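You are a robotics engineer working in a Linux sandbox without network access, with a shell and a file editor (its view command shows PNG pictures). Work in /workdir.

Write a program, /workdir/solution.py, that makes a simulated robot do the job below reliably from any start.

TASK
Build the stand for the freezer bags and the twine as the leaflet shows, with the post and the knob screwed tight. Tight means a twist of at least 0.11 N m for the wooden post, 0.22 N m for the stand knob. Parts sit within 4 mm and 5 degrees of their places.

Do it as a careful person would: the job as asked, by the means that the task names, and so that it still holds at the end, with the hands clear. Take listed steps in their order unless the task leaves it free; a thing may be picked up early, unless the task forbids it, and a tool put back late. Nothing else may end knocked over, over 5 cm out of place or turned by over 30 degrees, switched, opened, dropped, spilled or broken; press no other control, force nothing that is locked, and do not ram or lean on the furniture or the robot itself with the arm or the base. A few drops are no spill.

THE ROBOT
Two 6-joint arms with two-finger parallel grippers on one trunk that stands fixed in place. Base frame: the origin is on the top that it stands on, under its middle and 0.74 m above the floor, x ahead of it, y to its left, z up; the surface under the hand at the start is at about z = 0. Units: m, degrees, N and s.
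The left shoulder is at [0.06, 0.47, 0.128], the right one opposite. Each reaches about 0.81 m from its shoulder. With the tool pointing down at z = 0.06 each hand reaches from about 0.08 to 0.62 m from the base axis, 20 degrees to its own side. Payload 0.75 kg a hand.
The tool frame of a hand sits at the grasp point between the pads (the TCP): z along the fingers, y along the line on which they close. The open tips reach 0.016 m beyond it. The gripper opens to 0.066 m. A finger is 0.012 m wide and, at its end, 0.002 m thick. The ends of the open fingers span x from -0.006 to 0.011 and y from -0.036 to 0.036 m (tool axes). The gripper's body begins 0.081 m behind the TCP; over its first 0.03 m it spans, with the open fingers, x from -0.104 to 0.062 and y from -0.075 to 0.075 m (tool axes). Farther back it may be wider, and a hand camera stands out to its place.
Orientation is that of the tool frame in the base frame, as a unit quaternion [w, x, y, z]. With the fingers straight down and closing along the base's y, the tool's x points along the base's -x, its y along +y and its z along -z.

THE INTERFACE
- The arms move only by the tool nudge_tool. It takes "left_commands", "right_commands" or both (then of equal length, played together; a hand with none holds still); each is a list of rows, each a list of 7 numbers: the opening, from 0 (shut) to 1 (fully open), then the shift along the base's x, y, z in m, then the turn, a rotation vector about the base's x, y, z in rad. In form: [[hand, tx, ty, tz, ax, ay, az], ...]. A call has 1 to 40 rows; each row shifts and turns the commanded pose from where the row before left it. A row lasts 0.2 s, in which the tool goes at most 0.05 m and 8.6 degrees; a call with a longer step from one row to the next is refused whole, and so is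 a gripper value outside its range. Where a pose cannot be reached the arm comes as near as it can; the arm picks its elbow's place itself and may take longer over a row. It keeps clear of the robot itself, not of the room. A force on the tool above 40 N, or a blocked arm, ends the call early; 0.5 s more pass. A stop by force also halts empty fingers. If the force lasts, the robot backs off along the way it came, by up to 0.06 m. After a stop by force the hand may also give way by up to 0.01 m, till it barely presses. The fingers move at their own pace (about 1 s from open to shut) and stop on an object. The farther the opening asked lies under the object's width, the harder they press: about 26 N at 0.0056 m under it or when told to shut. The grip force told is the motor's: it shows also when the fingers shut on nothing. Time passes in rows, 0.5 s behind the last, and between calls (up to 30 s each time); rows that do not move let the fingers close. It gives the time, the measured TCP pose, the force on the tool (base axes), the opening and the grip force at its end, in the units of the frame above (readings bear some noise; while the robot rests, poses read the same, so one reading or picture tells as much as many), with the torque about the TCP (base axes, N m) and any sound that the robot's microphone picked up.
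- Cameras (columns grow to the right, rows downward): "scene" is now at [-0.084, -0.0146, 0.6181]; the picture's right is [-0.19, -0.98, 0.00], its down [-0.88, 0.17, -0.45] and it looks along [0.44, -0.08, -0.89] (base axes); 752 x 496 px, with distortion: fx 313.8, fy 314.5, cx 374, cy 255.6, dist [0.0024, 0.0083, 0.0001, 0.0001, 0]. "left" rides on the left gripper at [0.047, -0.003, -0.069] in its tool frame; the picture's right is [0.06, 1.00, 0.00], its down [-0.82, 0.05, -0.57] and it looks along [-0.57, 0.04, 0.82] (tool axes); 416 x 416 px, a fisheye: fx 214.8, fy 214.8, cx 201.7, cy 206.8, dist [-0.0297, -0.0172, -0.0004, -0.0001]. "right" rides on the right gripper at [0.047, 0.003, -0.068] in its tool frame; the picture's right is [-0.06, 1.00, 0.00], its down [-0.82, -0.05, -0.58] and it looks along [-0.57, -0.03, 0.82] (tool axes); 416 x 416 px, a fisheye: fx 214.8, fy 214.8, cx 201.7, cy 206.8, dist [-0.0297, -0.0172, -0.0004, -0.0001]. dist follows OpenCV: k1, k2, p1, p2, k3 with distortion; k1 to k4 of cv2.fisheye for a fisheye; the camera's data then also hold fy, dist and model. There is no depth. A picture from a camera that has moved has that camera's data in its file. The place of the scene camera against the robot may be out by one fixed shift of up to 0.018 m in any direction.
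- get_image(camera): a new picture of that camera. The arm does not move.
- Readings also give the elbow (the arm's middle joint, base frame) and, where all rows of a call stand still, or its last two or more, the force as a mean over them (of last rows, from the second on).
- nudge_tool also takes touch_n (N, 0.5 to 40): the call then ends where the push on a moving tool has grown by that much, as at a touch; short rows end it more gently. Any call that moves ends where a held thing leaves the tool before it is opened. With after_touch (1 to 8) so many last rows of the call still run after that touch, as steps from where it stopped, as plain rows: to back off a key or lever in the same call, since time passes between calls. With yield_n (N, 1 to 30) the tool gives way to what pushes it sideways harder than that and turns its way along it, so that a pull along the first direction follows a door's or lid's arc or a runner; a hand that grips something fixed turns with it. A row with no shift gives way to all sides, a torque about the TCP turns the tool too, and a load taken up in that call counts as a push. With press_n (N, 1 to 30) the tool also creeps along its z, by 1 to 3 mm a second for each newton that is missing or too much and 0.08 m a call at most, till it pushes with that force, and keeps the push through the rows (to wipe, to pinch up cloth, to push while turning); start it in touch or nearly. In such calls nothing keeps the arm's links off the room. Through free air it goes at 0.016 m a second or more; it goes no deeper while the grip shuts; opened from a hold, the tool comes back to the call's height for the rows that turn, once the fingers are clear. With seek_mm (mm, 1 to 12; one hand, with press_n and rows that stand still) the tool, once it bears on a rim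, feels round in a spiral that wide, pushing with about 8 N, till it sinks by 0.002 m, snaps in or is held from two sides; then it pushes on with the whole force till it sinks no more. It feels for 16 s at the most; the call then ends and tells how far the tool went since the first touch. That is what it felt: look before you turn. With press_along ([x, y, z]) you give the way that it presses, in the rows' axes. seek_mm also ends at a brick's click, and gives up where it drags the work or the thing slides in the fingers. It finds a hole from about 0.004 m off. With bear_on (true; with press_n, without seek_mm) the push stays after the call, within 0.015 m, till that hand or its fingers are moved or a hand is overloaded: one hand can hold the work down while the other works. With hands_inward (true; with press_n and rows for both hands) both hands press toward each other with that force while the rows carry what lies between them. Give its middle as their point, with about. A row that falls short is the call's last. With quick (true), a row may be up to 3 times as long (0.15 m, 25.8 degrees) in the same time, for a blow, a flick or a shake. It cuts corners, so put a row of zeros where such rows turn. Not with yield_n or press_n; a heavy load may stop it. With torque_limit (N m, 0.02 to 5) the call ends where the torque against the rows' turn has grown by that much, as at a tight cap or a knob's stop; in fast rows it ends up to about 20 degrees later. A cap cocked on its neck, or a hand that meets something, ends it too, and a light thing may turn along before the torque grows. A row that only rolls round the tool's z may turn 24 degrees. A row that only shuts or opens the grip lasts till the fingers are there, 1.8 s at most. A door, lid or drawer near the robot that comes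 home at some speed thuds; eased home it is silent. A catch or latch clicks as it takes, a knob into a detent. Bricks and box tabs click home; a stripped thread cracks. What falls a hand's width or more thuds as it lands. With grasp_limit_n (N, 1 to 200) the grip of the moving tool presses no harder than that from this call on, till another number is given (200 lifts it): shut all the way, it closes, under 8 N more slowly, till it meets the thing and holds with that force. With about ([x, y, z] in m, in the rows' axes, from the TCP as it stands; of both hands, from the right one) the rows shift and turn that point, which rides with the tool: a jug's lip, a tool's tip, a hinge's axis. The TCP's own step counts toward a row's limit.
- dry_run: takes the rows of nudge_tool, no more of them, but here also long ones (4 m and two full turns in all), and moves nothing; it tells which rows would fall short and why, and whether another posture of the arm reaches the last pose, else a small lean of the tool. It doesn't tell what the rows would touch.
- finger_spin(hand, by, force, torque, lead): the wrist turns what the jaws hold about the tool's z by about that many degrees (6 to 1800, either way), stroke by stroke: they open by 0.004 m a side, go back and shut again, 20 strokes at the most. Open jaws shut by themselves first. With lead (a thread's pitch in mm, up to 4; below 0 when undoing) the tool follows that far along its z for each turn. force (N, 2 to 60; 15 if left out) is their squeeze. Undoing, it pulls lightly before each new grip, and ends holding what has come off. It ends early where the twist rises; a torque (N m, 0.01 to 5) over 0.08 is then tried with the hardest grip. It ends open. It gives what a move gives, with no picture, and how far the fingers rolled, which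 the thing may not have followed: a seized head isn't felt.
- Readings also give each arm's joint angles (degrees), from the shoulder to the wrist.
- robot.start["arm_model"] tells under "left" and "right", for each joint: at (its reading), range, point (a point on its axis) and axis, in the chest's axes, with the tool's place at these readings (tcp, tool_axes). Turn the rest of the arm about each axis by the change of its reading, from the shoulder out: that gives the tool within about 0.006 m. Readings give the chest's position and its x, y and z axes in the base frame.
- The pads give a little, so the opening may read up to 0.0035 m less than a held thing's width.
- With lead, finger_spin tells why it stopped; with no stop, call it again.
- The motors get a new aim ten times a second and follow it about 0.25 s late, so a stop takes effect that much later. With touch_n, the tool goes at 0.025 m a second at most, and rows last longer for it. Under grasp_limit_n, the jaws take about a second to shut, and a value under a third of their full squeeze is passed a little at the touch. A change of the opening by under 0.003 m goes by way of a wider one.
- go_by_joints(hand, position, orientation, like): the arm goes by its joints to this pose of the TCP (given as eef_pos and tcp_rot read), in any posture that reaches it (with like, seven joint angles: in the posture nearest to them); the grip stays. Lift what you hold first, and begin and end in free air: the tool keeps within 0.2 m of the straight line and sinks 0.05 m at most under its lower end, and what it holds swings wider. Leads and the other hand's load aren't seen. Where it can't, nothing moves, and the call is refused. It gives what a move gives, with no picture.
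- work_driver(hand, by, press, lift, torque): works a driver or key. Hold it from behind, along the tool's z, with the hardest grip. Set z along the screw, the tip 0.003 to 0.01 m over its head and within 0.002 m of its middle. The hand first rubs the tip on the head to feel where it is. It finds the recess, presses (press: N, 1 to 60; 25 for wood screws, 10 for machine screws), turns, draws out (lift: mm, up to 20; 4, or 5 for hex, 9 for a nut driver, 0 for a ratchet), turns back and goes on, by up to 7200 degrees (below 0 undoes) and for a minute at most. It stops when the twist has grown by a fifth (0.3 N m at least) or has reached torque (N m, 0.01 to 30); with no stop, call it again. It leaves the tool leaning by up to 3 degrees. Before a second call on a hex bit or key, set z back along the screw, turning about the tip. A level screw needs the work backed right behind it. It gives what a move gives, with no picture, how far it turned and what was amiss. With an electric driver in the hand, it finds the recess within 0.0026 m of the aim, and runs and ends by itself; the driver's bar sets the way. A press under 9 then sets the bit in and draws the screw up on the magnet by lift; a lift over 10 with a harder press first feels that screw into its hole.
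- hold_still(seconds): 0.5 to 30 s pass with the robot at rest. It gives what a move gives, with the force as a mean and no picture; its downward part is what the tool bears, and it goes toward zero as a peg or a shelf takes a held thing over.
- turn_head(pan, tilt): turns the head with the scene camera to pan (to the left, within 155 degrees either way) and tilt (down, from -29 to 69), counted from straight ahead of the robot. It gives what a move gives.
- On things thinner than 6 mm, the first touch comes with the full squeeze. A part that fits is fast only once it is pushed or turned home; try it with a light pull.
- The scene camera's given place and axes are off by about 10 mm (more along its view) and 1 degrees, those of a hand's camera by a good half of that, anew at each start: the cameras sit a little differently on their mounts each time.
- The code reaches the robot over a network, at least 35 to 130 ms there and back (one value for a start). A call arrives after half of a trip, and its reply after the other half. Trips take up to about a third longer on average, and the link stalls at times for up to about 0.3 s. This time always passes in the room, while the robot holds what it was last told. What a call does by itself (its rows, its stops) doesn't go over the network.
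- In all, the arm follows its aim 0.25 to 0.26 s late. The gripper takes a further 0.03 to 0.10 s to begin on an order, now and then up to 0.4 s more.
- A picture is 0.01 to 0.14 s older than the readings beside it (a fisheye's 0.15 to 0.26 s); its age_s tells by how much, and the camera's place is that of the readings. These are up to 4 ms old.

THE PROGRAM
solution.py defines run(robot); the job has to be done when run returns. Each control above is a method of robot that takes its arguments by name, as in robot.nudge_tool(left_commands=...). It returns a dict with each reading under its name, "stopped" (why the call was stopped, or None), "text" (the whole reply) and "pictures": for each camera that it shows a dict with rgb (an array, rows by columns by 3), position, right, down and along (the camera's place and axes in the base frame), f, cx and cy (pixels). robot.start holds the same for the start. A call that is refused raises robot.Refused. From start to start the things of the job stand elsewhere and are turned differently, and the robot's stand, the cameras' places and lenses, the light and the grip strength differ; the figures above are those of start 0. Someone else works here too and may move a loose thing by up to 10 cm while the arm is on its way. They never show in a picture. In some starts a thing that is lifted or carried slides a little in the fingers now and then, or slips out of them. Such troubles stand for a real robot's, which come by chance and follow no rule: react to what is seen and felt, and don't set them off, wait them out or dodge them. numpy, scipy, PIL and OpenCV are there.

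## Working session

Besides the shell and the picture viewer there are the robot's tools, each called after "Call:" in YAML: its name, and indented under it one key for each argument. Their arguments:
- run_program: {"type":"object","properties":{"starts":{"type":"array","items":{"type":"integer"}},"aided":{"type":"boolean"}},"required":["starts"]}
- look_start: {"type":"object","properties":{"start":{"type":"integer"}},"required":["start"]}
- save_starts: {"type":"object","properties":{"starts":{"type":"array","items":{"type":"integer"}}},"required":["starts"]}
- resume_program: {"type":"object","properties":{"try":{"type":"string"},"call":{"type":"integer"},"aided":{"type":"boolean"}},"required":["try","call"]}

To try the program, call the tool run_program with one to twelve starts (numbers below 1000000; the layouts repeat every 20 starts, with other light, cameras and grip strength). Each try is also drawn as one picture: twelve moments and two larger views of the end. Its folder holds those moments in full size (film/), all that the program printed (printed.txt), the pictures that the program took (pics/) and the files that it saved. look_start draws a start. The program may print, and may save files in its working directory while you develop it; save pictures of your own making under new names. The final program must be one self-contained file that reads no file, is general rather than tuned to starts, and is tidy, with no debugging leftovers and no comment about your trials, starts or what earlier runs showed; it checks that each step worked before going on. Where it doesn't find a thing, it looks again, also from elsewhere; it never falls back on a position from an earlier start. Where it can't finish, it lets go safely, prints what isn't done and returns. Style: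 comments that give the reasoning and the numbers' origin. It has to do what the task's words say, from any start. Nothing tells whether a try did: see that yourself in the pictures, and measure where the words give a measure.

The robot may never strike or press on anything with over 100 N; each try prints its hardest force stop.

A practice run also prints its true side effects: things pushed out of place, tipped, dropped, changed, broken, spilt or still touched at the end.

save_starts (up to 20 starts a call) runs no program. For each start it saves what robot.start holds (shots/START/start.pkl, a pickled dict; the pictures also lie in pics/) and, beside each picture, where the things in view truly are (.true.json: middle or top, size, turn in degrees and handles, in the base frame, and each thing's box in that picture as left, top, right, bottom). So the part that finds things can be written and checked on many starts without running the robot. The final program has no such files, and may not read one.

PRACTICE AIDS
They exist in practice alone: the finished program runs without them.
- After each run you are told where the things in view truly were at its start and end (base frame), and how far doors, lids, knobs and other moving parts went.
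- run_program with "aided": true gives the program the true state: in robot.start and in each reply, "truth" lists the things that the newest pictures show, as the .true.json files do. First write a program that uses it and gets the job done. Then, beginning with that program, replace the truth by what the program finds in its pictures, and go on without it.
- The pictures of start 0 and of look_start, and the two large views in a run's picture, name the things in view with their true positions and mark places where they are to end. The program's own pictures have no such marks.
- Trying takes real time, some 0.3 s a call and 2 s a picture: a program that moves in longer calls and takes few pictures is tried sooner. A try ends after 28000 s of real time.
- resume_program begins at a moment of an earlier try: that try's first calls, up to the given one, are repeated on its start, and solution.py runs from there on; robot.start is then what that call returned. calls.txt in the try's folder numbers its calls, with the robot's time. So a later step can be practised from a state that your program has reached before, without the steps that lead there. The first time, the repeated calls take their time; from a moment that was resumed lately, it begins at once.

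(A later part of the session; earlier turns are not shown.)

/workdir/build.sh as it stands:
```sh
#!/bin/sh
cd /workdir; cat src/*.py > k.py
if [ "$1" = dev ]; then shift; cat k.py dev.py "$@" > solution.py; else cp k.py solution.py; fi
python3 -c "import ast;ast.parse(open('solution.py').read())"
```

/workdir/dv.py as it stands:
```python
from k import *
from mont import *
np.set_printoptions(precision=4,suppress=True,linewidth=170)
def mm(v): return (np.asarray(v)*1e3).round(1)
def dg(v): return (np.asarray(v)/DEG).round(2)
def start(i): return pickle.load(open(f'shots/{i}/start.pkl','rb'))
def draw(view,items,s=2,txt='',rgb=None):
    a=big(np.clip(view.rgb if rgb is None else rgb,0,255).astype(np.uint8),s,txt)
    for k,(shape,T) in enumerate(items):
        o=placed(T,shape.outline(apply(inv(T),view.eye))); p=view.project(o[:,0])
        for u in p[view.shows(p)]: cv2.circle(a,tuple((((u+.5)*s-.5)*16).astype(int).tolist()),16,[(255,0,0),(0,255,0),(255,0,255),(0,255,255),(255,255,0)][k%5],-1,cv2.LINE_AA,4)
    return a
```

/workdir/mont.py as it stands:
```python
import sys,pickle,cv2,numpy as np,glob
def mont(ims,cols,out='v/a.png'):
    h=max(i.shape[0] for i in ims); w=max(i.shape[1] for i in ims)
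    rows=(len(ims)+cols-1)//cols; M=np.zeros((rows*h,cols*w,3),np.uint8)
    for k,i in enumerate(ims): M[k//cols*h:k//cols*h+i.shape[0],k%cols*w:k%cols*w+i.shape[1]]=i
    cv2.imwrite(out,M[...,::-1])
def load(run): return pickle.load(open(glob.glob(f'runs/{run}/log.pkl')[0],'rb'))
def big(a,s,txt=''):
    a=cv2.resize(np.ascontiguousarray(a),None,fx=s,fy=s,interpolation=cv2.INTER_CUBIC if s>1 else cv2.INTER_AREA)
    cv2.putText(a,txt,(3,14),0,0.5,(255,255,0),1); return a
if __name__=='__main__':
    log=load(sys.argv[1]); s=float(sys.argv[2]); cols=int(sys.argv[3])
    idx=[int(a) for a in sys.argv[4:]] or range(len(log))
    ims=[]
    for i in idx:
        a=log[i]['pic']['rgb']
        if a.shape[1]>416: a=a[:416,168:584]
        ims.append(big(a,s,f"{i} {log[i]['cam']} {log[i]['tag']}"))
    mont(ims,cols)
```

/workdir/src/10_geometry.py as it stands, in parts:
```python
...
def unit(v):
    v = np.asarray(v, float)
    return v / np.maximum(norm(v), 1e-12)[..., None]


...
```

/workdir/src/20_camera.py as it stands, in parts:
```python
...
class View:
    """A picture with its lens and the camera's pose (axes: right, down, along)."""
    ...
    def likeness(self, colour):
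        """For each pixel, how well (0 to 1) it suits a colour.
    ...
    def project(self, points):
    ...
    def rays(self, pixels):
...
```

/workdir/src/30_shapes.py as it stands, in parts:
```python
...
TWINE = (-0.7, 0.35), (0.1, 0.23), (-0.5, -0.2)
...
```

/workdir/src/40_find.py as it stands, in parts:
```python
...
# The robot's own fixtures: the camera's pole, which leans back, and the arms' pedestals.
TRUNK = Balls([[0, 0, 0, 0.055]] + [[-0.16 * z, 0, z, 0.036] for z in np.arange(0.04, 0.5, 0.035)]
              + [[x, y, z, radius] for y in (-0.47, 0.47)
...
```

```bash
s=s.replace('''def norm(v):''','''def first(entry):
    return entry[0]


def norm(v):''',1)
open('/workdir/src/10_geometry.py','w').write(s)
s=open('/workdir/src/35_hand.py').read()
s=s.replace('''# ---------------------------------------------------------------- the hand as its camera sees it
''','''# ---------------------------------------------------------------- the hand

FULL_OPENING, FINGERTIP = 0.066, 0.016
# Spheres (x, y, z, radius; tool frame) that cover one finger, with y counted from its pad ...
FINGER_BALLS = np.array([(3, 1, 12, 4), (-1, 3, 3, 5), (5, 3, 3, 5), (-4, 6, -7, 7), (7, 6, -7, 7),
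                         (-7, 10, -20, 9), (9, 10, -20, 9), (-11, 15, -35, 12), (11, 15, -35, 12),
                         (-13, 18, -52, 15), (13, 18, -52, 15), (-9, 18, -72, 15), (9, 18, -72, 15)]) / 1000
# ... and the rest of the hand: the fingers' rail, the camera, the body, its motor and the wrist.
HAND_BALLS = np.array([*grid([-9, 9], range(-63, 64, 21), [-94], [16]), (51, 0, -87, 12), (32, 0, -90, 8),
                       (-15, 0, -115, 34), (-62, 0, -128, 22), (-97, -12, -120, 24), (-97, 12, -120, 24),
                       (0, 0, -160, 42), (0, 0, -200, 40)]) / 1000
LINK_BALLS = grid([0], [0], np.linspace(0, 0.27, 7), [0.042])
''')
open('/workdir/src/35_hand.py','w').write(s)
E
cat > src/50_robot.py <<'E'
# ---------------------------------------------------------------- the robot


class Trouble(Exception):
    """A step did not work out."""


class Link:
    """The robot's controls, and its newest readings."""

    def __init__(self, robot):
        self.robot, self.reading = robot, robot.start

    def call(self, control, **arguments):
        try:
            reply = getattr(self.robot, control)(**arguments)
        except self.robot.Refused as refusal:
            raise Trouble(f"the robot refused {control}: {refusal}") from refusal
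        if "left_eef_pos" in reply:
            self.reading = reply
        return reply

    def picture(self, camera):
        # A picture is up to 0.26 s old, so the camera has to have been at rest for that long.
        self.call("hold_still", seconds=0.5)
        return View(self.call("get_image", camera=camera)["pictures"][camera])


# The tool hangs 1 to 12 mm under its command, by which way it last went against the friction.
PLAY = 0.012


class Arm:
    """One arm. Its poses are true ones: the readings, corrected by what its camera has shown."""

    # The motors' readings are off by an angle at each joint (most at the wrist) and a shift.
    SPREAD = np.r_[np.array([1, 0.5, 0.3, 3, 1.8, 1.8]) * DEG, 0.006, 0.004, 0.003]

    def __init__(self, link, side):
        self.link, self.side = link, side
        self.mount = MOUNTS[side]
        self.error = np.zeros(9)
        self.trim = np.eye(4)  # what the last sight of the base showed beyond that error
        self.command = self.read
        self.opening = min(self.width, FULL_OPENING)
        self.load = self.grip = None  # the part in the hand, and its pose in the tool frame

    @property
    def read(self):
        quaternion = np.roll(self.link.reading[self.side + "_tcp_rot"], -1)
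        return pose(self.link.reading[self.side + "_eef_pos"], Rotation.from_quat(quaternion).as_matrix())

    @property
    def angles(self):
        return joints(self.side, self.read)

    @property
    def width(self):
        return self.link.reading[self.side + "_grip_width"]

    @property
    def twist(self):
        """The torque with which the tool turns what it holds clockwise."""
        return -np.dot(self.link.reading[self.side + "_wrist_torque"], self.read[:3, 2])

    @property
    def tool(self):
        return self.frames(self.angles)[-1] @ self.trim

    def frames(self, q):
        return shifted(np.array(chain(self.side, q + self.error[:6])), self.error[6:])

    def motors(self, tool):
        """The joint readings at which the tool truly has this pose."""
        return joints(self.side, shifted(tool @ inv(self.trim), -self.error[6:])) - self.error[:6]

    def bearing(self, point):
        return heading(point - SHOULDERS[self.side])

    def balls(self, q, width, loaded=True, links=(2,)):
        """Spheres that cover the hand, its load and the forearm (link 2) at joint readings q."""
        frames, finger = self.frames(q), FINGER_BALLS + [0, width / 2, 0, 0]
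        sets = [(frames[5], np.vstack([finger, finger * [1, -1, 1, 1], HAND_BALLS]))]
        sets += [(frames[index], LINK_BALLS) for index in links]
        if loaded and self.load:
            sets.append((frames[5] @ self.grip, self.load.shape.balls()))
        return (np.concatenate([apply(T, rows[:, :3]) for T, rows in sets], -2),
                np.concatenate([rows[:, 3] for _, rows in sets]))

    def sensitivity(self, pivot):
        """How the camera's pose, as a step about the pivot, changes with the error."""
        frames = self.frames(self.angles)
        axes, points = np.einsum("nij,nj->ni", frames[:, :3, :3], JOINT_AXES), frames[:, :3, 3]
        return np.block([[np.cross(axes, pivot - points).T, np.eye(3)], [axes.T, np.zeros((3, 3))]])

    def look(self):
        view = self.link.picture(self.side)
        view.pose = self.tool @ self.mount
        Fingers(self.width).hide(view, self.tool)
        return view

    def play(self, commands, **options):
        """Runs commanded poses as rows. True if they ran out, False if a torque_limit ended them."""
        for start in range(0, len(commands), 40):
            rows, last = [], self.command
            for command in commands[start:start + 40]:
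                rows.append([self.opening / FULL_OPENING, *gap(last, command, last[:3, 3]).tolist()])
                last = command
            reply = self.link.call("nudge_tool", **{self.side + "_commands": rows}, **options)
            stopped = reply["stopped"] or "".join(key for key in reply if "out of reach" in key)
            self.command = self.read if stopped else last
            if stopped and "torque_limit" in options and "torque" in stopped:
                return False
            if stopped:
                raise Trouble(f"the {self.side} arm stopped: {stopped}")
        return True

    def anchor(self):
        """Sets the command outright. Rows only change it, and after a stop it is known but roughly."""
        self.command = shifted(self.read, Z * PLAY / 2)
        self.link.call("go_by_joints", hand=self.side, position=self.command[:3, 3].tolist(),
                       orientation=list(self.link.reading[self.side + "_tcp_rot"]))

    def swing_to(self, q):
        """Moves all joints evenly to the readings q, at half of what a row allows."""
        ends = joints(self.side, np.array([self.command, shifted(forward(self.side, q), Z * PLAY / 2)]))
        way = forward(self.side, np.linspace(*ends, 11))
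        steps = np.array([gap(a, b, a[:3, 3]) for a, b in zip(way, way[1:])])
        count = int(10 * max(norm(steps[:, :3]).max() / 0.025, norm(steps[:, 3:]).max() / (7.5 * DEG))) + 1
        self.play(forward(self.side, np.linspace(*ends, count + 1)[1:]))

    def nudge(self, step, pivot=None, pace=0.008):
        """Moves the command by a step (see moved), pace (m) a row."""
        pivot = self.command[:3, 3] if pivot is None else pivot
        count = int(max(norm(step[:3]) / pace, norm(step[3:]) / (5 * DEG))) + 1
        self.play([moved(self.command, step * (k + 1) / count, pivot) for k in range(count)])

    def shift(self, vector, pace=0.008):
        self.nudge(np.r_[vector, 0, 0, 0], pace=pace)

    def rise(self, height):
        """Straight up; the command first has to take up the play."""
        self.shift(Z * (height + max(PLAY - self.command[2, 3] + self.read[2, 3], 0)))

    def settle(self, tool, point=(0, 0, 0), within=0.001):
        """Edges sideways against the joints' friction till a point of the tool frame is in place."""
        for _ in range(8):
            pivot = apply(self.tool, point)
            step = gap(self.tool, tool, pivot) * [1, 1, 0, 1, 1, 1]
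            if norm(step[:3]) < within and norm(step[3:]) < 0.4 * DEG + 4 * within:
                break
            self.nudge(0.8 * step, pivot)

    def lower(self, tool, point=(0, 0, 0), beyond=0.0):
        """Lowers the tool to a pose, steering a point of its frame, and by beyond further unsteered.

        Moving joints hardly stick, so this holds the line to half a millimetre. The force
        reading is mostly friction; that something bears the tool shows in its not following
        two steps (6 mm, about 8 N). Then the push is taken off, and the result is False."""
        idle = -PLAY
        for _ in range(60):
            pivot = apply(self.tool, point)
            step = gap(self.tool, tool, pivot)
            height = -step[2]
            if height + beyond < 0.001:
                return True
            if idle > 0.0055:
                break
            sink = min(np.clip(height / 3, 0.003, 0.012), height + beyond)
            step *= 0.7 if height > 0 else 0
            step[2] = -sink
            self.nudge(step, pivot, 0.006)
            sunk = pivot[2] - apply(self.tool, point)[2]
            idle = min(idle + sink - sunk, 0) if sunk > sink / 5 else idle + sink
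        self.shift(Z * 0.005)
        return False

    def roll_to(self, angle, pace=20 * DEG, **options):
        """Rolls the wrist alone, to a reading of its joint."""
        change = angle - joints(self.side, self.command)[5]
        return self.play(self.command @ spin(Z, np.linspace(0, change, int(abs(change) / pace) + 2)[1:]), **options)

    def jaws(self, opening):
        if abs(opening - self.opening) > 0.001:
            self.opening = float(opening)
            self.play([self.command] * 3)


class Head:
    """The scene camera. Its error is a shift, and a turn about its own axes."""

    SPREAD = np.r_[[0.013] * 3, [1 * DEG] * 3]

    def __init__(self, link):
        self.link = link
        self.error = np.zeros(6)
        self.read = self.mount = self.trim = np.eye(4)

    @property
    def tool(self):
        return shifted(self.read @ pose(axes=rot(self.error[3:])), self.error[:3])

    def sensitivity(self, pivot):
        axes = self.read[:3, :3]
        return np.block([[np.eye(3), np.cross(axes.T, pivot - self.read[:3, 3]).T], [np.zeros((3, 3)), axes]])

    def look(self, pan, arms):
        # Tilted by 66 degrees it shows the table from the leaflet to behind the shoulders.
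        if norm(np.subtract(self.link.reading["head pan, tilt"], [pan, 66])) > 1:
            self.link.call("turn_head", pan=pan, tilt=66)
        view = self.link.picture("scene")
        self.read = view.pose
        view.pose = self.tool
        view.cover(TRUNK.rows)
        for arm in arms:
            view.cover(np.column_stack(arm.balls(arm.angles, arm.width, links=(1, 2))))
        return view


class Bearings:
    """A Kalman filter over the stand's place and the errors of all three cameras.

    The base is large, sharp-edged and level, so each sight of it says where a camera truly is."""

    def __init__(self, stand, cameras):
        self.stand = stand
        self.covariance = np.diag(np.concatenate([np.zeros(3)] + [c.SPREAD for c in cameras]) ** 2)
        ends = 3 + np.cumsum([len(c.SPREAD) for c in cameras])
        self.slots = {c: slice(end - len(c.SPREAD), end) for c, end in zip(cameras, ends)}

    def sight(self, camera, view, screens, drifts=(0.0003, 0.015)):
        """Takes in a view of the stand and corrects the view's pose. False if it isn't there.

        The stand is loose; it is allowed the first of the drifts (m) that explains the view."""
        camera.trim = np.eye(4)
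        view.pose = camera.tool @ camera.mount
        pivot = self.stand.foot.copy()
        H = np.zeros((6, len(self.covariance)))
        H[[0, 1, 5], [0, 1, 2]] = 1
        H[:, self.slots[camera]] = -camera.sensitivity(pivot)
        # What the error model leaves over: 0.7 mm and 0.25 degrees at the tool.
        lever = np.eye(6)
        lever[:3, 3:] = np.cross(np.eye(3), pivot - camera.tool[:3, 3]).T
        jitter = lever @ doubt(0.0007, 0.25 * DEG) @ lever.T
        for drift in drifts:
            covariance = self.covariance.copy()
            covariance[:3, :3] += np.diag([drift, drift, 2 * drift / MARBLE.length]) ** 2
            expected = H @ covariance @ H.T + jitter
            fit = search(view, self.stand.shape, self.stand.pose, expected, screens)
            noise = inv(fit.information + 1e-3 * fit.prior)
            measured, weight = noise @ (fit.information + fit.prior) @ fit.step, inv(expected + noise)
            # 28 is the chi-square that six degrees of freedom pass once in 10000.
            if fit.support > 0.6 and fit.count > 35 and (measured @ weight @ measured < 28 or drift == drifts[-1]):
                break
        else:
            return False
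        gain = covariance @ H.T @ weight
        change, self.covariance = gain @ measured, covariance - gain @ H @ covariance
        self.stand.pose = moved(self.stand.pose, H[:, :3] @ change[:3], pivot)
        for other, slot in self.slots.items():
            other.error += change[slot]
        camera.trim = inv(camera.tool) @ self.stand.pose @ inv(fit.pose) @ view.pose @ inv(camera.mount)
        view.pose = camera.tool @ camera.mount
        return True


E
cat > src/60_plan.py <<'E'
# ---------------------------------------------------------------- keeping clear

# A part waits this far over the stud, socket or rod that it is to go onto.
HOVER = 0.016
# About how far the hand goes when a joint turns by one radian.
LEVERS = np.array([0.5, 0.5, 0.4, 0.2, 0.25, 0.1])


def grasps(part):
    """Tool poses in a part's frame that close across it, and a cost for each.

    Fingers straight along the part hold it best. Leaned, the hand reaches further and higher.
    Drawn back, the fingertips stay off what a low part rests on."""
    backs = [0] if part.shape.height > 0.05 else [0.0075, 0.012]
    choices = grid(range(len(part.holds)), range(len(backs)), [0, 0.3, -0.3, 0.55, -0.55, 0.8, -0.8, 1.05, -1.05])
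    poses = [pose(Z * part.holds[int(hold)], aimed(0, lean, 0)) @ pose(-Z * backs[int(back)])
             for hold, back, lean in choices]
    return np.array(poses), choices[:, 0] + 3 * choices[:, 1] + 2 * choices[:, 2] ** 2


def rise_over(part, T, tools):
    """How far the open hand has to go up from a grasp till its tips are well over the part."""
    balls = part.shape.balls()
    return np.max(apply(T, balls[:, :3])[:, 2] + balls[:, 3]) + FINGERTIP + 0.014 - tools[..., 2, 3]


def rise_out(part):
    """How far a part is lifted from where it stood: out of the rack, or over a tray's rim."""
    return 0.06 if part.shape in (POST, ROD) else 0.04


class Planner:
    """Finds poses and paths for one arm that keep clear of the things on the table."""

    def __init__(self, arm, world):
        self.arm, self.world = arm, world

    def room(self, q, width, loaded=True):
        """The clearance of each of the arm's spheres at joint readings q."""
        centres, radii = self.arm.balls(q, width, loaded)
        return self.world.distance(centres) - radii

    def costs(self, tools, rises, opening, target=None):
        """How awkward it is to come straight down to each tool pose; infinite where it can't be done."""
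        heights = np.broadcast_to(rises, tools.shape[:-2])[..., None] * np.linspace(0, 1, 5)
        q = self.arm.motors(shifted(tools[..., None, :, :], heights[..., None] * Z))
        ease = np.minimum(q - JOINT_LOW, JOINT_HIGH - q).min((-1, -2))
        able = (ease > 0) & (np.abs(np.diff(q, axis=-2)).max((-1, -2)) < 30 * DEG)
        q = q[able][:, ::2]
        centres, radii = self.arm.balls(q, opening, loaded=False)
        room = np.minimum(self.world.distance(centres), target.distance(centres) if target else 1).min(-2) - radii
        # Each close pass counts, and so do nearness to a joint's limit and a twisted wrist.
        cost = (np.exp(-room / 0.005).sum(-1) + 2 * np.exp(-ease[able] / (8 * DEG))
                + np.abs(q[:, 0, [3, 5]]) @ [0.5, 0.1])
        result = np.full(able.shape, np.inf)
        result[able] = np.where(room.min(-1) > 0.001, cost, np.inf)
        return result

    def handle(self, part, T, holds, lift):
        """For each grasp, the least cost of the hand at the part in pose T, and its tool pose."""
        tools = T @ part.twins @ holds[:, None]
        cost = self.costs(tools, np.maximum(lift, rise_over(part, T, tools)), part.opening, Thing(part.shape, T))
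        best = np.arange(len(holds)), cost.argmin(1)
        return cost[best], tools[best]

    def seating(self, part, holds):
        """The same for the part on the stand."""
        goal = self.world.goal(part)
        return self.handle(part, goal, holds, part.seat.mouth + HOVER - goal[2, 3])

    def route(self, tool):
        """Joint readings that lead to a tool pose by straight pieces in joint space.

        The shortest path through random postures is tested, and what is blocked struck out,
        till one is clear. The clearance asked for tapers off toward ends that have less."""
        ends, width = np.array([self.arm.angles, self.arm.motors(tool)]), self.arm.width
        at_ends = self.room(ends, width).min(-1)

        def clear(a, b, clearance):
            q = np.linspace(a, b, int(np.abs(b - a) @ LEVERS / 0.012) + 2)
            needed = np.min(at_ends - 0.003 + 0.1 * norm((q[:, None] - ends) * LEVERS), 1)
            return np.all(self.room(q, width).min(-1) > np.minimum(needed, clearance))

        random = np.random.default_rng(0)
        # On its way the hand strays by up to 12 mm, and things are known to about 10 mm.
        for clearance, count in ((0.035, 150), (0.02, 400), (0.01, 400)):
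            nodes = ends[0] + np.clip(random.uniform(-0.3, 1.3, (count, 1)), 0, 1) * (ends[1] - ends[0])
            # Mostly raised at the shoulder, with the wrist keeping the hand's lean.
            change = random.uniform([-0.5, -1, -0.6, 0, -0.3, -0.5], [0.5, 0.1, 0.8, 0, 0.3, 0.5], (count, 6))
            change[:, 4] -= change[:, 1] + change[:, 2]
            nodes = np.clip(nodes + random.uniform(0.1, 1, (count, 1)) * change, JOINT_LOW, JOINT_HIGH)
            nodes = np.vstack([ends, nodes[self.room(nodes, width).min(-1) > clearance]])
            lengths = norm((nodes[:, None] - nodes) * LEVERS) + 0.03
            for _ in range(300):
                onward = dijkstra(lengths, indices=1, return_predecessors=True)[1]
                path = [0]
                while onward[path[-1]] >= 0:
                    path.append(onward[path[-1]])
                blocked = [(a, b) for a, b in zip(path, path[1:]) if not clear(nodes[a], nodes[b], clearance)]
                if not blocked:
                    break
                for a, b in blocked:
                    lengths[a, b] = lengths[b, a] = 0
            if path[-1] == 1 and not blocked:
                return nodes[path[1:]]
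        raise Trouble(f"no clear way for the {self.arm.side} arm")


E
cat > src/70_skills.py <<'E'
# ---------------------------------------------------------------- one hand's work

# The wrist rolls this far to either side in a stroke; further on its motor nears the forearm.
STROKE = 145 * DEG
PITCH = 0.00125  # of the studs' M8 thread


class Worker:
    """Takes, seats and screws parts with one arm, checking each move with that hand's camera."""

    def __init__(self, arm, world, bearings):
        self.arm, self.world, self.bearings = arm, world, bearings
        self.planner = Planner(arm, world)
        # Out of the scene camera's way and of the other arm's, and above all parts.
        self.home = pose([0.28, np.sign(SHOULDERS[arm.side][1]) * 0.42, 0.28], DOWN)
        self.way_out = None  # while the hand is down among things: the height at which it is free

    def leave(self):
        height, self.way_out = self.way_out, None
        if height is not None and height > self.arm.tool[2, 3]:
            self.arm.rise(height - self.arm.tool[2, 3])

    def travel(self, tool):
        self.leave()
        self.arm.trim = np.eye(4)
        for q in self.planner.route(tool):
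            self.arm.swing_to(q)

    def withdraw(self):
        if norm(gap(self.arm.tool, self.home, self.home[:3, 3]) * [1, 1, 1, 0.2, 0.2, 0.2]) > 0.03:
            self.travel(self.home)
            self.arm.anchor()

    def find_camera(self, start_view):
        """Finds the camera's place on the hand in two pictures, and trusts the clearer one."""
        self.arm.jaws(FULL_OPENING)
        views = start_view, self.arm.link.picture(self.arm.side)
        self.arm.mount = max((find_mount(view, self.arm.side, self.arm.width) for view in views), key=first)[1]

    def calibrate(self):
        """Looks at the base with the wrist rolled three ways, which tells the joints' errors apart."""
        arm, centre = self.arm, self.world.stand.foot
        outward = unit((centre - SHOULDERS[arm.side]) * FLAT)
        for height, roll in ((0.18, -90), (0.18, 90), (0.18, 0), (0.11, 0)):
            back, up = grid(np.arange(0, 0.2, 0.02), np.arange(0, 0.1, 0.02)).T
            tools = pose(centre - np.outer(back, outward) + np.outer(height + up, Z),
                         aimed(arm.bearing(centre), 0, roll * DEG))
            # Not calibrated yet, the hand may be 3 cm from where it is read.
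            cramped = self.planner.room(arm.motors(tools), arm.width).min(-1) < 0.04
            self.travel(tools[np.argmin(self.planner.costs(tools, 0.02, arm.width) + 20 * (back + up) + 9 * cramped)])
            self.sight(arm.look())

    def sight(self, view):
        """Finds the stand in a view of this hand's camera."""
        arm = self.arm
        load = [Thing(arm.load.shape, arm.tool @ arm.grip)] if arm.load else []
        if not self.bearings.sight(arm, view, self.world.things(self.world.stand) + load):
            raise Trouble("the base is not where it was")

    def spot(self, view, part, shifts, tilt=DEG):
        """Finds a part close to where it is thought to be."""
        turns = [tilt, tilt, 0 if part.upright(part.pose) else 3 * DEG]
        fit = search(view, part.shape, part.pose, doubt(shifts, turns), self.world.things(part),
                     apply(part.pose, Z * part.shape.height / 2))
        part.pose = fit.pose if fit.support > 0.5 else None
        if part.pose is None:
            raise Trouble(f"the {part.name} is not where it was")

    def holds(self, width):
        # The pads give, so the opening reads up to 3.5 mm less than the width.
        return width - 0.0045 < self.arm.width < width + 0.002

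    def see_load(self, view):
        """Finds how the part sits in the fingers. Flat pads only let it slide and turn between them."""
        arm, part = self.arm, self.arm.load
        if not self.holds(part.shape.width):
            raise Trouble(f"the {part.name} has slipped")
        fits = [search(view, part.shape, arm.tool @ arm.grip,
                       doubt([slide, 0.0007, slide], [DEG, 20 * slide, DEG], arm.tool[:3, :3]), pivot=arm.tool[:3, 3])
                for slide in (0.002, 0.007)]
        fit = fits[int(fits[1].count > 1.15 * fits[0].count)]
        if fit.support < 0.5:
            raise Trouble(f"the {part.name} does not show in the fingers")
        arm.grip = inv(arm.tool) @ fit.pose

    def take(self, part, tool):
        """Picks a part up. It looks from above and again before closing, in case it was moved."""
        arm, grasp = self.arm, inv(part.pose) @ tool
        arm.jaws(FULL_OPENING)
        self.travel(shifted(tool, Z * rise_over(part, part.pose, tool)))
        self.spot(arm.look(), part, [0.008, 0.008, 0.003])
        self.way_out = arm.tool[2, 3]
        arm.jaws(part.opening)
        arm.settle(part.pose @ grasp, within=0.003)
        arrived = arm.lower(shifted(part.pose @ grasp, Z * 0.008))
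        self.spot(arm.look(), part, 0.002)
        if not (arrived and arm.lower(part.pose @ grasp)):
            raise Trouble(f"the fingers met something at the {part.name}")
        arm.settle(part.pose @ grasp)
        arm.load, arm.grip, part.pose = part, inv(arm.tool) @ part.pose, None
        arm.jaws(0)
        if not self.holds(part.shape.width):
            raise Trouble(f"the fingers missed the {part.name}")
        self.way_out = arm.tool[2, 3] + rise_out(part)
        self.leave()
        self.see_load(arm.look())

    def let_go(self):
        arm, part = self.arm, self.arm.load
        part.pose, arm.load = arm.tool @ arm.grip, None
        self.way_out = arm.tool[2, 3] + rise_over(part, part.pose, arm.tool)
        arm.jaws(part.opening)
        self.leave()

    def aim(self):
        """The tool pose nearest to the present one that has the load at its goal."""
        arm, part = self.arm, self.arm.load
        goal = self.world.goal(part)
        turn = heading((inv(goal) @ arm.tool @ arm.grip)[:3, 0])
        return goal @ spin(Z, turn if part.upright(goal) else np.round(turn / np.pi) * np.pi) @ inv(arm.grip)

    def seat(self):
        """Puts the load onto its stud, socket or rod, as far down as it goes by itself."""
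        arm, part = self.arm, self.arm.load
        (cost,), (tool,) = self.planner.seating(part, inv(arm.grip)[None])
        if cost == np.inf:
            raise Trouble(f"the {part.name} can't be seated as it is held")
        entry = part.seat.mouth - self.world.goal(part)[2, 3]
        self.travel(shifted(tool, Z * (entry + HOVER)))
        # A wide bore leaves the hand to steer all the way; a snug fit takes over at its mouth.
        guided = 0.004 if part.shape in (ROLL, SPOOL) else entry + 0.001
        # Should it bear on the rim, it is tried again a little to each side.
        for offset in np.vstack([0 * X, 0 * X, X, -X, Y, -Y]) * 0.0015:
            view = arm.look()
            self.see_load(view)
            self.sight(view)
            tool, foot = shifted(self.aim(), offset), arm.grip[:3, 3]
            self.way_out = tool[2, 3] + entry + HOVER
            arm.settle(tool, foot, 0.002)
            arm.lower(shifted(tool, Z * guided), foot, beyond=guided + 0.006)
            self.see_load(arm.look())
            if (arm.tool @ arm.grip)[2, 3] < self.world.goal(part)[2, 3] + 0.0025:
                return self.let_go()
            self.leave()
        raise Trouble(f"the {part.name} does not go down")

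    def inspect(self, part):
        """Looks at a part on the stand, and tells how far it is from its seat, in the base's frame."""
        view, relative = self.arm.look(), inv(self.world.stand.pose) @ part.pose
        self.sight(view)
        part.pose = self.world.stand.pose @ relative
        self.spot(view, part, [0.002, 0.002, 0.001], 0.5 * DEG)
        middle = Z * part.shape.height / 2
        return apply(inv(self.world.stand.pose @ part.seat.pose) @ part.pose, middle) - middle

    def screw_pose(self, part, T):
        """The tool upright on a part's axis, at the start of a stroke."""
        hold = apply(T, Z * max(part.holds[0], FINGERTIP + 0.006))
        return pose(hold, aimed(self.arm.bearing(hold), 0, -STROKE))

    def screw(self, part):
        """Screws a part down, stroke by stroke, till it is tight.

        The stand tips under a few newtons at this height, so the hand is centred by eye for
        each stroke, and lifts off the part while it rolls back."""
        arm = self.arm
        tool = self.screw_pose(part, part.pose)
        arm.jaws(part.opening)
        self.travel(shifted(tool, Z * rise_over(part, part.pose, tool)))
        self.way_out = arm.tool[2, 3]
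        for _ in range(int(part.seat.thread / PITCH * np.pi / STROKE) + 4):
            self.inspect(part)
            tool = self.screw_pose(part, part.pose)
            arm.settle(tool, within=0.003)
            if not arm.lower(tool):
                raise Trouble(f"the fingers met something at the {part.name}")
            arm.settle(tool, within=0.0005)
            arm.jaws(0)
            if not self.holds(part.shape.width):
                raise Trouble(f"the fingers missed the {part.name}")
            start = arm.angles[5]
            twist = self.turn(1.5 * part.seat.torque)
            part.pose = shifted(part.pose, -Z * PITCH * (arm.angles[5] - start) / (2 * np.pi))
            arm.jaws(part.opening)
            if twist > 1.25 * part.seat.torque:
                return self.leave()
            arm.rise(0.012)
            arm.roll_to(-STROKE)
        raise Trouble(f"the {part.name} does not get tight")

    def turn(self, torque):
        """One stroke, ended early at the torque. Gives the highest twist that it held."""
        arm, highest = self.arm, 0
        # A loose thread and the wrist's friction take up to 0.06 N m.
        if arm.roll_to(STROKE, 10 * DEG, torque_limit=0.08):
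            return 0
        for angle in np.arange(arm.angles[5], STROKE + 10 * DEG, 2 * DEG)[1:]:
            arm.roll_to(angle)
            highest = max(highest, arm.twist)
            if highest > torque:
                break
        return highest


E
cat > src/80_job.py <<'E'
# ---------------------------------------------------------------- the job


class Job:
    """Builds the stand, step by step as the leaflet shows."""

    def __init__(self, robot):
        self.link, self.world = Link(robot), World()
        self.head, self.arms = Head(self.link), [Arm(self.link, side) for side in SHOULDERS]
        self.bearings = Bearings(self.world.stand, [*self.arms, self.head])
        self.workers = [Worker(arm, self.world, self.bearings) for arm in self.arms]

    def locate(self, view, item):
        """Updates an item's pose from a view: where it was, or else anywhere on the table."""
        world, finder = self.world, Finder(view, item, self.world)
        guess = item.pose
        if item in world.rods and world.post_tray.pose is not None:
            guess = world.post_tray.pose @ pose(RACK_PLACES[1 + world.rods.index(item)])
            item.pose = guess
            return
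        score, T = (0, None) if guess is None else finder.check(guess)
        if score < 0.45:
            elsewhere = finder.sweep(TABLE)
            if elsewhere[0] > score + 0.15:
                score, T = elsewhere
        if score > 0.35:
            item.pose = T

    def survey(self, wanted):
        """Looks over the table with both hands out of the way, and to the sides if need be."""
        world, held = self.world, [arm.load for arm in self.arms]
        for worker in self.workers:
            worker.withdraw()
        for pan in (0, -50, 50, -110, 110):
            view = self.head.look(pan, self.arms)
            if pan == 0 and (world.stand.pose is None or not self.bearings.sight(self.head, view, world.things(world.stand))):
                self.locate(view, world.stand)
                T = world.stand.pose
                world.stand.pose = shifted(spin(Z, heading(T[:3, 0])), T[:3, 3] * FLAT)
                self.bearings.sight(self.head, view, world.things(world.stand), [0.03])
            for item in world.items[1:]:
                if item not in held and (pan == 0 or item.pose is None):
                    self.locate(view, item)
            if all(item.pose is not None or item in held for item in world.items):
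                return
        if wanted.pose is None and wanted not in held:
            raise Trouble(f"the {wanted.name} is nowhere to be seen")

    def prepare(self):
        self.survey(self.world.stand)
        for worker in self.workers:
            worker.calibrate()
            worker.withdraw()

    def fetch(self, part):
        """Picks a part up with the arm and the grasp that also suit its seat best."""
        holds, own = grasps(part)
        choices = []
        for worker in self.workers:
            cost, tools = worker.planner.handle(part, part.pose, holds, rise_out(part))
            if cost.min() < np.inf:
                cost = cost + own + worker.planner.seating(part, holds)[0]
            choices.append((cost.min(), worker, tools[cost.argmin()]))
        cost, worker, tool = min(choices, key=first)
        if cost == np.inf:
            raise Trouble(f"no hand can bring the {part.name} to its seat")
        worker.take(part, tool)
        return worker

    def fit(self, part):
        self.survey(part)
        worker = next((worker for worker in self.workers if worker.arm.load is part), None) or self.fetch(part)
        worker.seat()
        if norm(worker.inspect(part) - Z * part.seat.thread) > 0.0035:
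            raise Trouble(f"the {part.name} does not sit right")

    def tighten(self, part):
        worker = min(self.workers, key=lambda worker: norm(part.foot - SHOULDERS[worker.arm.side]))
        for other in self.workers:
            if other is not worker:
                other.withdraw()
        worker.screw(part)
        if norm(worker.inspect(part)) > 0.0035:
            raise Trouble(f"the {part.name} is not right down")

    def attempt(self, step, *arguments):
        for _ in range(2):
            try:
                return step(*arguments)
            except Trouble as trouble:
                print("Trying again, since", trouble)
                self.recover()
        return step(*arguments)

    def recover(self):
        for worker in self.workers:
            arm = worker.arm
            if arm.load and not worker.holds(arm.load.shape.width):
                arm.load = None
            if not arm.load and arm.opening == 0:
                arm.jaws(min(arm.width + 0.014, FULL_OPENING))
            worker.leave()

    def build(self):
        for worker in self.workers:
            worker.arm.anchor()
            worker.arm.shift(Z * max(0.26 - worker.arm.read[2, 3], 0), 0.02)
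            worker.withdraw()
            worker.find_camera(View(self.link.robot.start["pictures"][worker.arm.side]))
        self.attempt(self.prepare)
        for part in self.world.parts:
            self.attempt(self.fit, part)
            if part.seat.torque:
                self.attempt(self.tighten, part)
            self.world.attach(part)
        for worker in self.workers:
            worker.withdraw()


def run(robot):
    job = Job(robot)
    try:
        job.build()
        print("The stand is built.")
    except Trouble as trouble:
        print("Given up, since", trouble)
E
sed -i 's/    return inv(fit.pose) @ MOUNTS\[side\], fit.support/    return fit.support, inv(fit.pose) @ MOUNTS[side]/' src/35_hand.py
./build.sh
cat > t8.py <<'E'
# offline: survey + plan feasibility on the 20 logged surveys
from dv import *
import time
N={'marble base':'marble base','post':'wooden post','bag roll':'freezer bag roll','twine spool':'twine spool','yoke':'wooden yoke','knob':'stand knob','post tray':'post tray','refill tray':'refill tray','leaflet':'bag stand leaflet','rod':'pointed rod'}
class Fake:
    Refused=ZeroDivisionError
    def __init__(s,l): s.l=l; s.start=l['r']
    def hold_still(s,**k): return s.l['r']
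    def turn_head(s,**k): raise Trouble('turn')
    def get_image(s,camera): return {'pictures':{camera:s.l['pic']}}
def surveyed(f):
    l=load(f[5:])[0]; J=Job(Fake(l)); Worker.withdraw=lambda s:None
    try: J.survey(J.world.stand)
    except Trouble as t: print(t)
    return l,J
fs=sorted(glob.glob('runs/019_*')+glob.glob('runs/020_*'))
if len(sys.argv)>1: fs=[f for f in fs if f[-2:] in sys.argv[1:]]
if __name__=='__main__':
  ims=[]; keep={}
  for f in fs:
    t0=time.time(); l,J=surveyed(f); W=J.world; out=[]; v=J.head.look(0,J.arms); t0=time.time()-t0
    for it in W.items:
        T=it.pose
        if T is None: out.append(it.name+' NONE'); continue
        ts=[t for t in l['truth'] if t['name']==N[it.name]]; s=Finder(v,it,W).check(T)[0]
        e=min([norm((apply(T,Y*.0965) if it.name=='leaflet' else T[:3,3])[:2]-t['centre'][:2]) for t in ts]+[.999])
        y=(heading(T[:3,0])/DEG-ts[0]['yaw']+180)%360-180 if ts and it in W.trays else 0
        out.append(f"{it.name.split()[-1][:2]} {s*100:.0f} {e*1e3:.0f}".replace('999','-')+(f' Y{y:.0f}' if abs(y)>4 else ''))
    keep[f[-2:]]=[i.pose for i in W.items]
    print(f[-2:],'|'.join(out),f'{t0:.0f}s'); ims.append(draw(v,[(i.shape,i.pose) for i in W.things()],1,f[-2:],v.rgb+v.blind[...,None]*[50,0,0]))
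  mont(ims[:2],2)
  if len(keep)==20: pickle.dump(keep,open('v/worlds.pkl','wb'))
E
python3 t8.py
```

```text
21 ba 85 10|ro 86 18|po 74 5|tr 97 9|tr 100 14|le 76 -|ro 52 9|ro 50 9|sp 90 13|yo 98 15|kn 100 7 6s
22 ba 93 24|ro 100 21|po 98 28|tr 97 17|tr 100 21|le 95 -|ro 35 17|ro 29 17|sp 82 24|yo 98 21|kn 100 29 5s
23 ba 99 18|ro 97 20|po 84 19|tr 97 19|tr 100 25|le 100 -|ro 89 20|ro 73 19|sp 73 18|yo 98 22|kn 100 22 6s
24 ba 86 5|ro 68 6|po 60 16|tr 100 6|tr 98 7|le 94 -|ro 84 6|ro 93 7|sp 73 7|yo 100 5|kn 74 6 4s
25 ba 94 12|ro 87 9|po 81 17|tr 100 14|tr 99 11|le 91 -|ro 62 13|ro 54 14|sp 90 9|yo 97 10|kn 42 10 4s
26 ba 96 11|ro 0 10|po 72 10|tr 87 13|tr 67 14|le 82 -|ro 76 13|ro 61 12|sp 47 215|yo 54 12|kn 87 15 5s
27 ba 87 17|ro 86 10|po 76 17|tr 95 17|tr 100 13|le 97 -|ro 46 17|ro 69 17|sp 79 9|yo 95 12|kn 100 17 5s
28 ba 99 15|ro 85 13|po 89 18|tr 99 19|tr 59 15|le 96 -|ro 53 19|ro 75 19|sp 77 11|yo 94 13|kn 100 20 5s
29 ba 78 16|ro 80 24|po 84 8|tr 100 15|tr 98 30|le 88 -|ro 65 15|ro 83 14|sp 74 22|yo 100 18|kn 100 12 5s
30 ba 81 8|ro 62 7|po 51 19|tr 98 17|tr 98 7|le 81 -|ro 50 18|ro 72 17|sp 79 11|yo 95 8|kn 97 9 5s
31 ba 91 17|ro 95 17|po 86 25|tr 97 25|tr 99 18|le 89 -|ro 60 25|ro 93 24|sp 80 17|yo 97 16|kn 100 16 5s
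32 ba 98 18|ro 87 19|po 66 44|tr 94 18|tr 100 14|le 96 -|ro 90 19|ro 98 18|sp 77 12|yo 100 14|kn 74 19 5s
33 ba 80 14|ro 94 14|po 82 15|tr 95 6|tr 100 14|le 87 -|ro 61 6|ro 50 7|sp 71 16|yo 98 16|kn 95 9 5s
34 ba 88 4|ro 83 9|po 98 8|tr 94 3|tr 60 6|le 82 -|ro 81 2|ro 77 3|sp 85 6|yo 92 7|kn 97 2 6s
35 ba 90 17|ro 73 19|po 81 13|tr 90 15|tr 100 18|le 97 -|ro 58 15|ro 71 15|sp 66 23|yo 95 21|kn 94 14 5s
36 ba 93 10|ro 79 8|po 56 29|tr 96 11|tr 87 21|le 83 9|ro 71 10|ro 84 10|sp 38 44|yo 97 12|kn 100 15 5s
37 ba 85 10|ro 92 7|po 70 40|tr 91 12|tr 100 12|le 90 -|ro 77 12|ro 88 12|sp 70 5|yo 97 9|kn 86 9 5s
38 ba 90 11|ro 90 11|po 88 14|tr 97 12|tr 98 14|le 80 16|ro 57 12|ro 34 12|sp 71 6|yo 100 14|kn 94 13 6s
39 ba 97 7|ro 92 6|po 96 9|tr 95 11|tr 99 7|le 90 -|ro 70 11|ro 80 10|sp 77 8|yo 99 6|kn 100 12 5s
46 ba 83 3|ro 0 7|po 88 4|tr 97 2|tr 100 4|le 69 -|ro 45 3|ro 59 3|sp 74 11|yo 88 4|kn 65 5 5s
```

View /workdir/v/a.png

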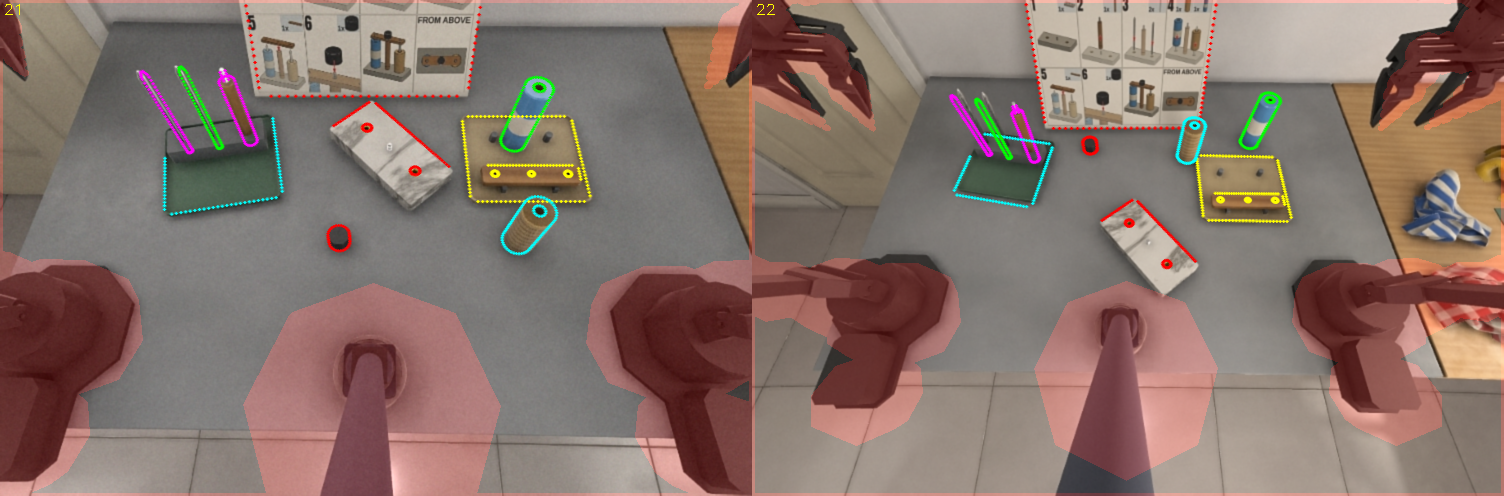

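```bash
cd /workdir && cat > t9.py <<'E'
from dv import *
ims=[]
for n in ('21','22','26','36'):
    l=load(glob.glob(f'runs/0[12][90]_start{n}')[0][5:])[0]; v=View(l['pic']); print(n,v.eye,v.focal)
    if n in ('21','22'):
        m=(v.rgb[...,2]-v.rgb[...,0]>8)&(v.rgb[...,1]<85)
        for row in (380,420,455,490):
            c=np.nonzero(m[row,300:450])[0]+300; a,b=v.rays(np.array([[c[0],row],[c[-1],row]],float)); d=.017/np.sin(np.arccos(a@b)/2); print(row,len(c),v.eye+unit(a+b)*d)
    else:
        t=[t for t in l['truth'] if 'spool' in t['name']][0]; p=v.project(np.array(t['centre'])).astype(int); print(t['centre'])
        sl=np.s_[max(p[1]-70,0):p[1]+70,p[0]-80:p[0]+80]
        ims+= [big(l['pic']['rgb'][sl],2.5),big((v.likeness(TWINE)[sl][...,None]*[255,255,255]).astype(np.uint8),2.5)]
mont(ims,4)
E
python3 t9.py
```

```text
21 [-0.087   0.0001  0.6148] [402.4 403.2]
380 17 [-0.0232  0.0097  0.0878]
420 17 [-0.0723  0.013   0.1665]
455 44 [-0.0983  0.0087  0.3261]
490 48 [-0.1125  0.0088  0.3753]
22 [-0.0869  0.      0.6149] [303.  303.6]Traceback (most recent call last):
  File "/workdir/t9.py", line 8, in <module>
    c=np.nonzero(m[row,300:450])[0]+300; a,b=v.rays(np.array([[c[0],row],[c[-1],row]],float)); d=.017/np.sin(np.arccos(a@b)/2); print(row,len(c),v.eye+unit(a+b)*d)
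                                                               ~^^^
IndexError: index 0 is out of bounds for axis 0 with size 0
```

View /workdir/v/a.png

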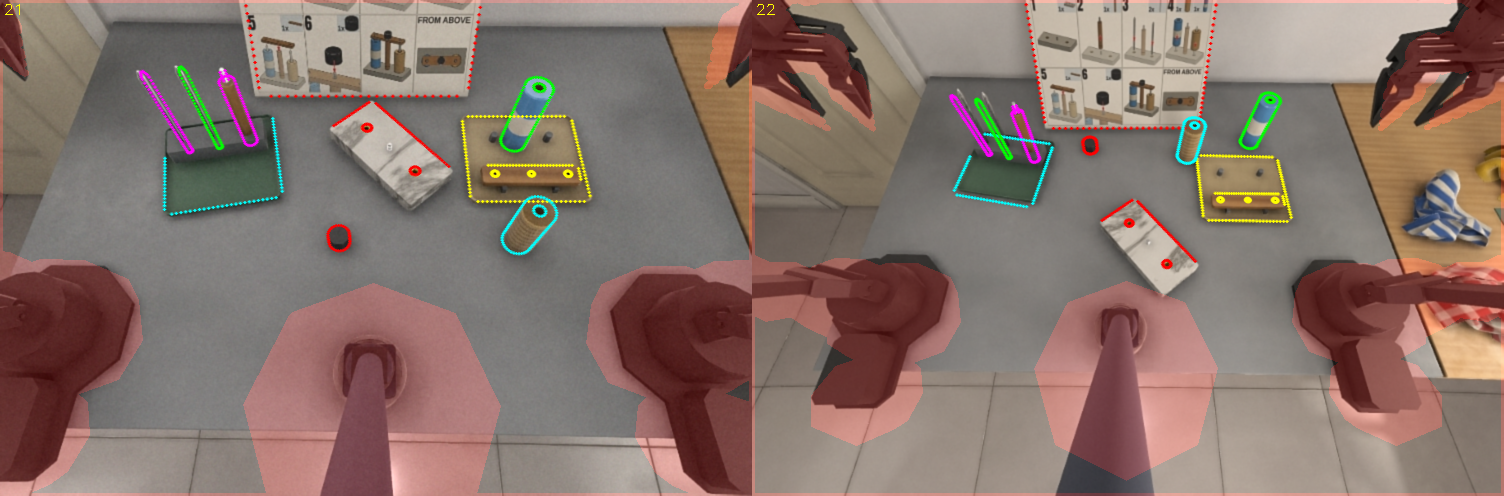

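```bash
cd /workdir && sed -i 's/\[\[-0.16 \* z, 0, z, 0.036\] for z in np.arange(0.04, 0.5, 0.035)\]/[[-z \/ 3, 0, z, 0.028] for z in np.arange(0.04, 0.45, 0.03)]/' src/40_find.py && sed -i "s/for n in ('21','22','26','36')/for n in ('26','36')/" t9.py && ./build.sh && python3 t9.py
```

```text
26 [-0.0871 -0.      0.6146] [291.9 292.4]
[0.237, -0.26, 0.054]
36 [-0.087  -0.0001  0.6148] [373.  373.8]
[0.373, -0.226, 0.05]
```

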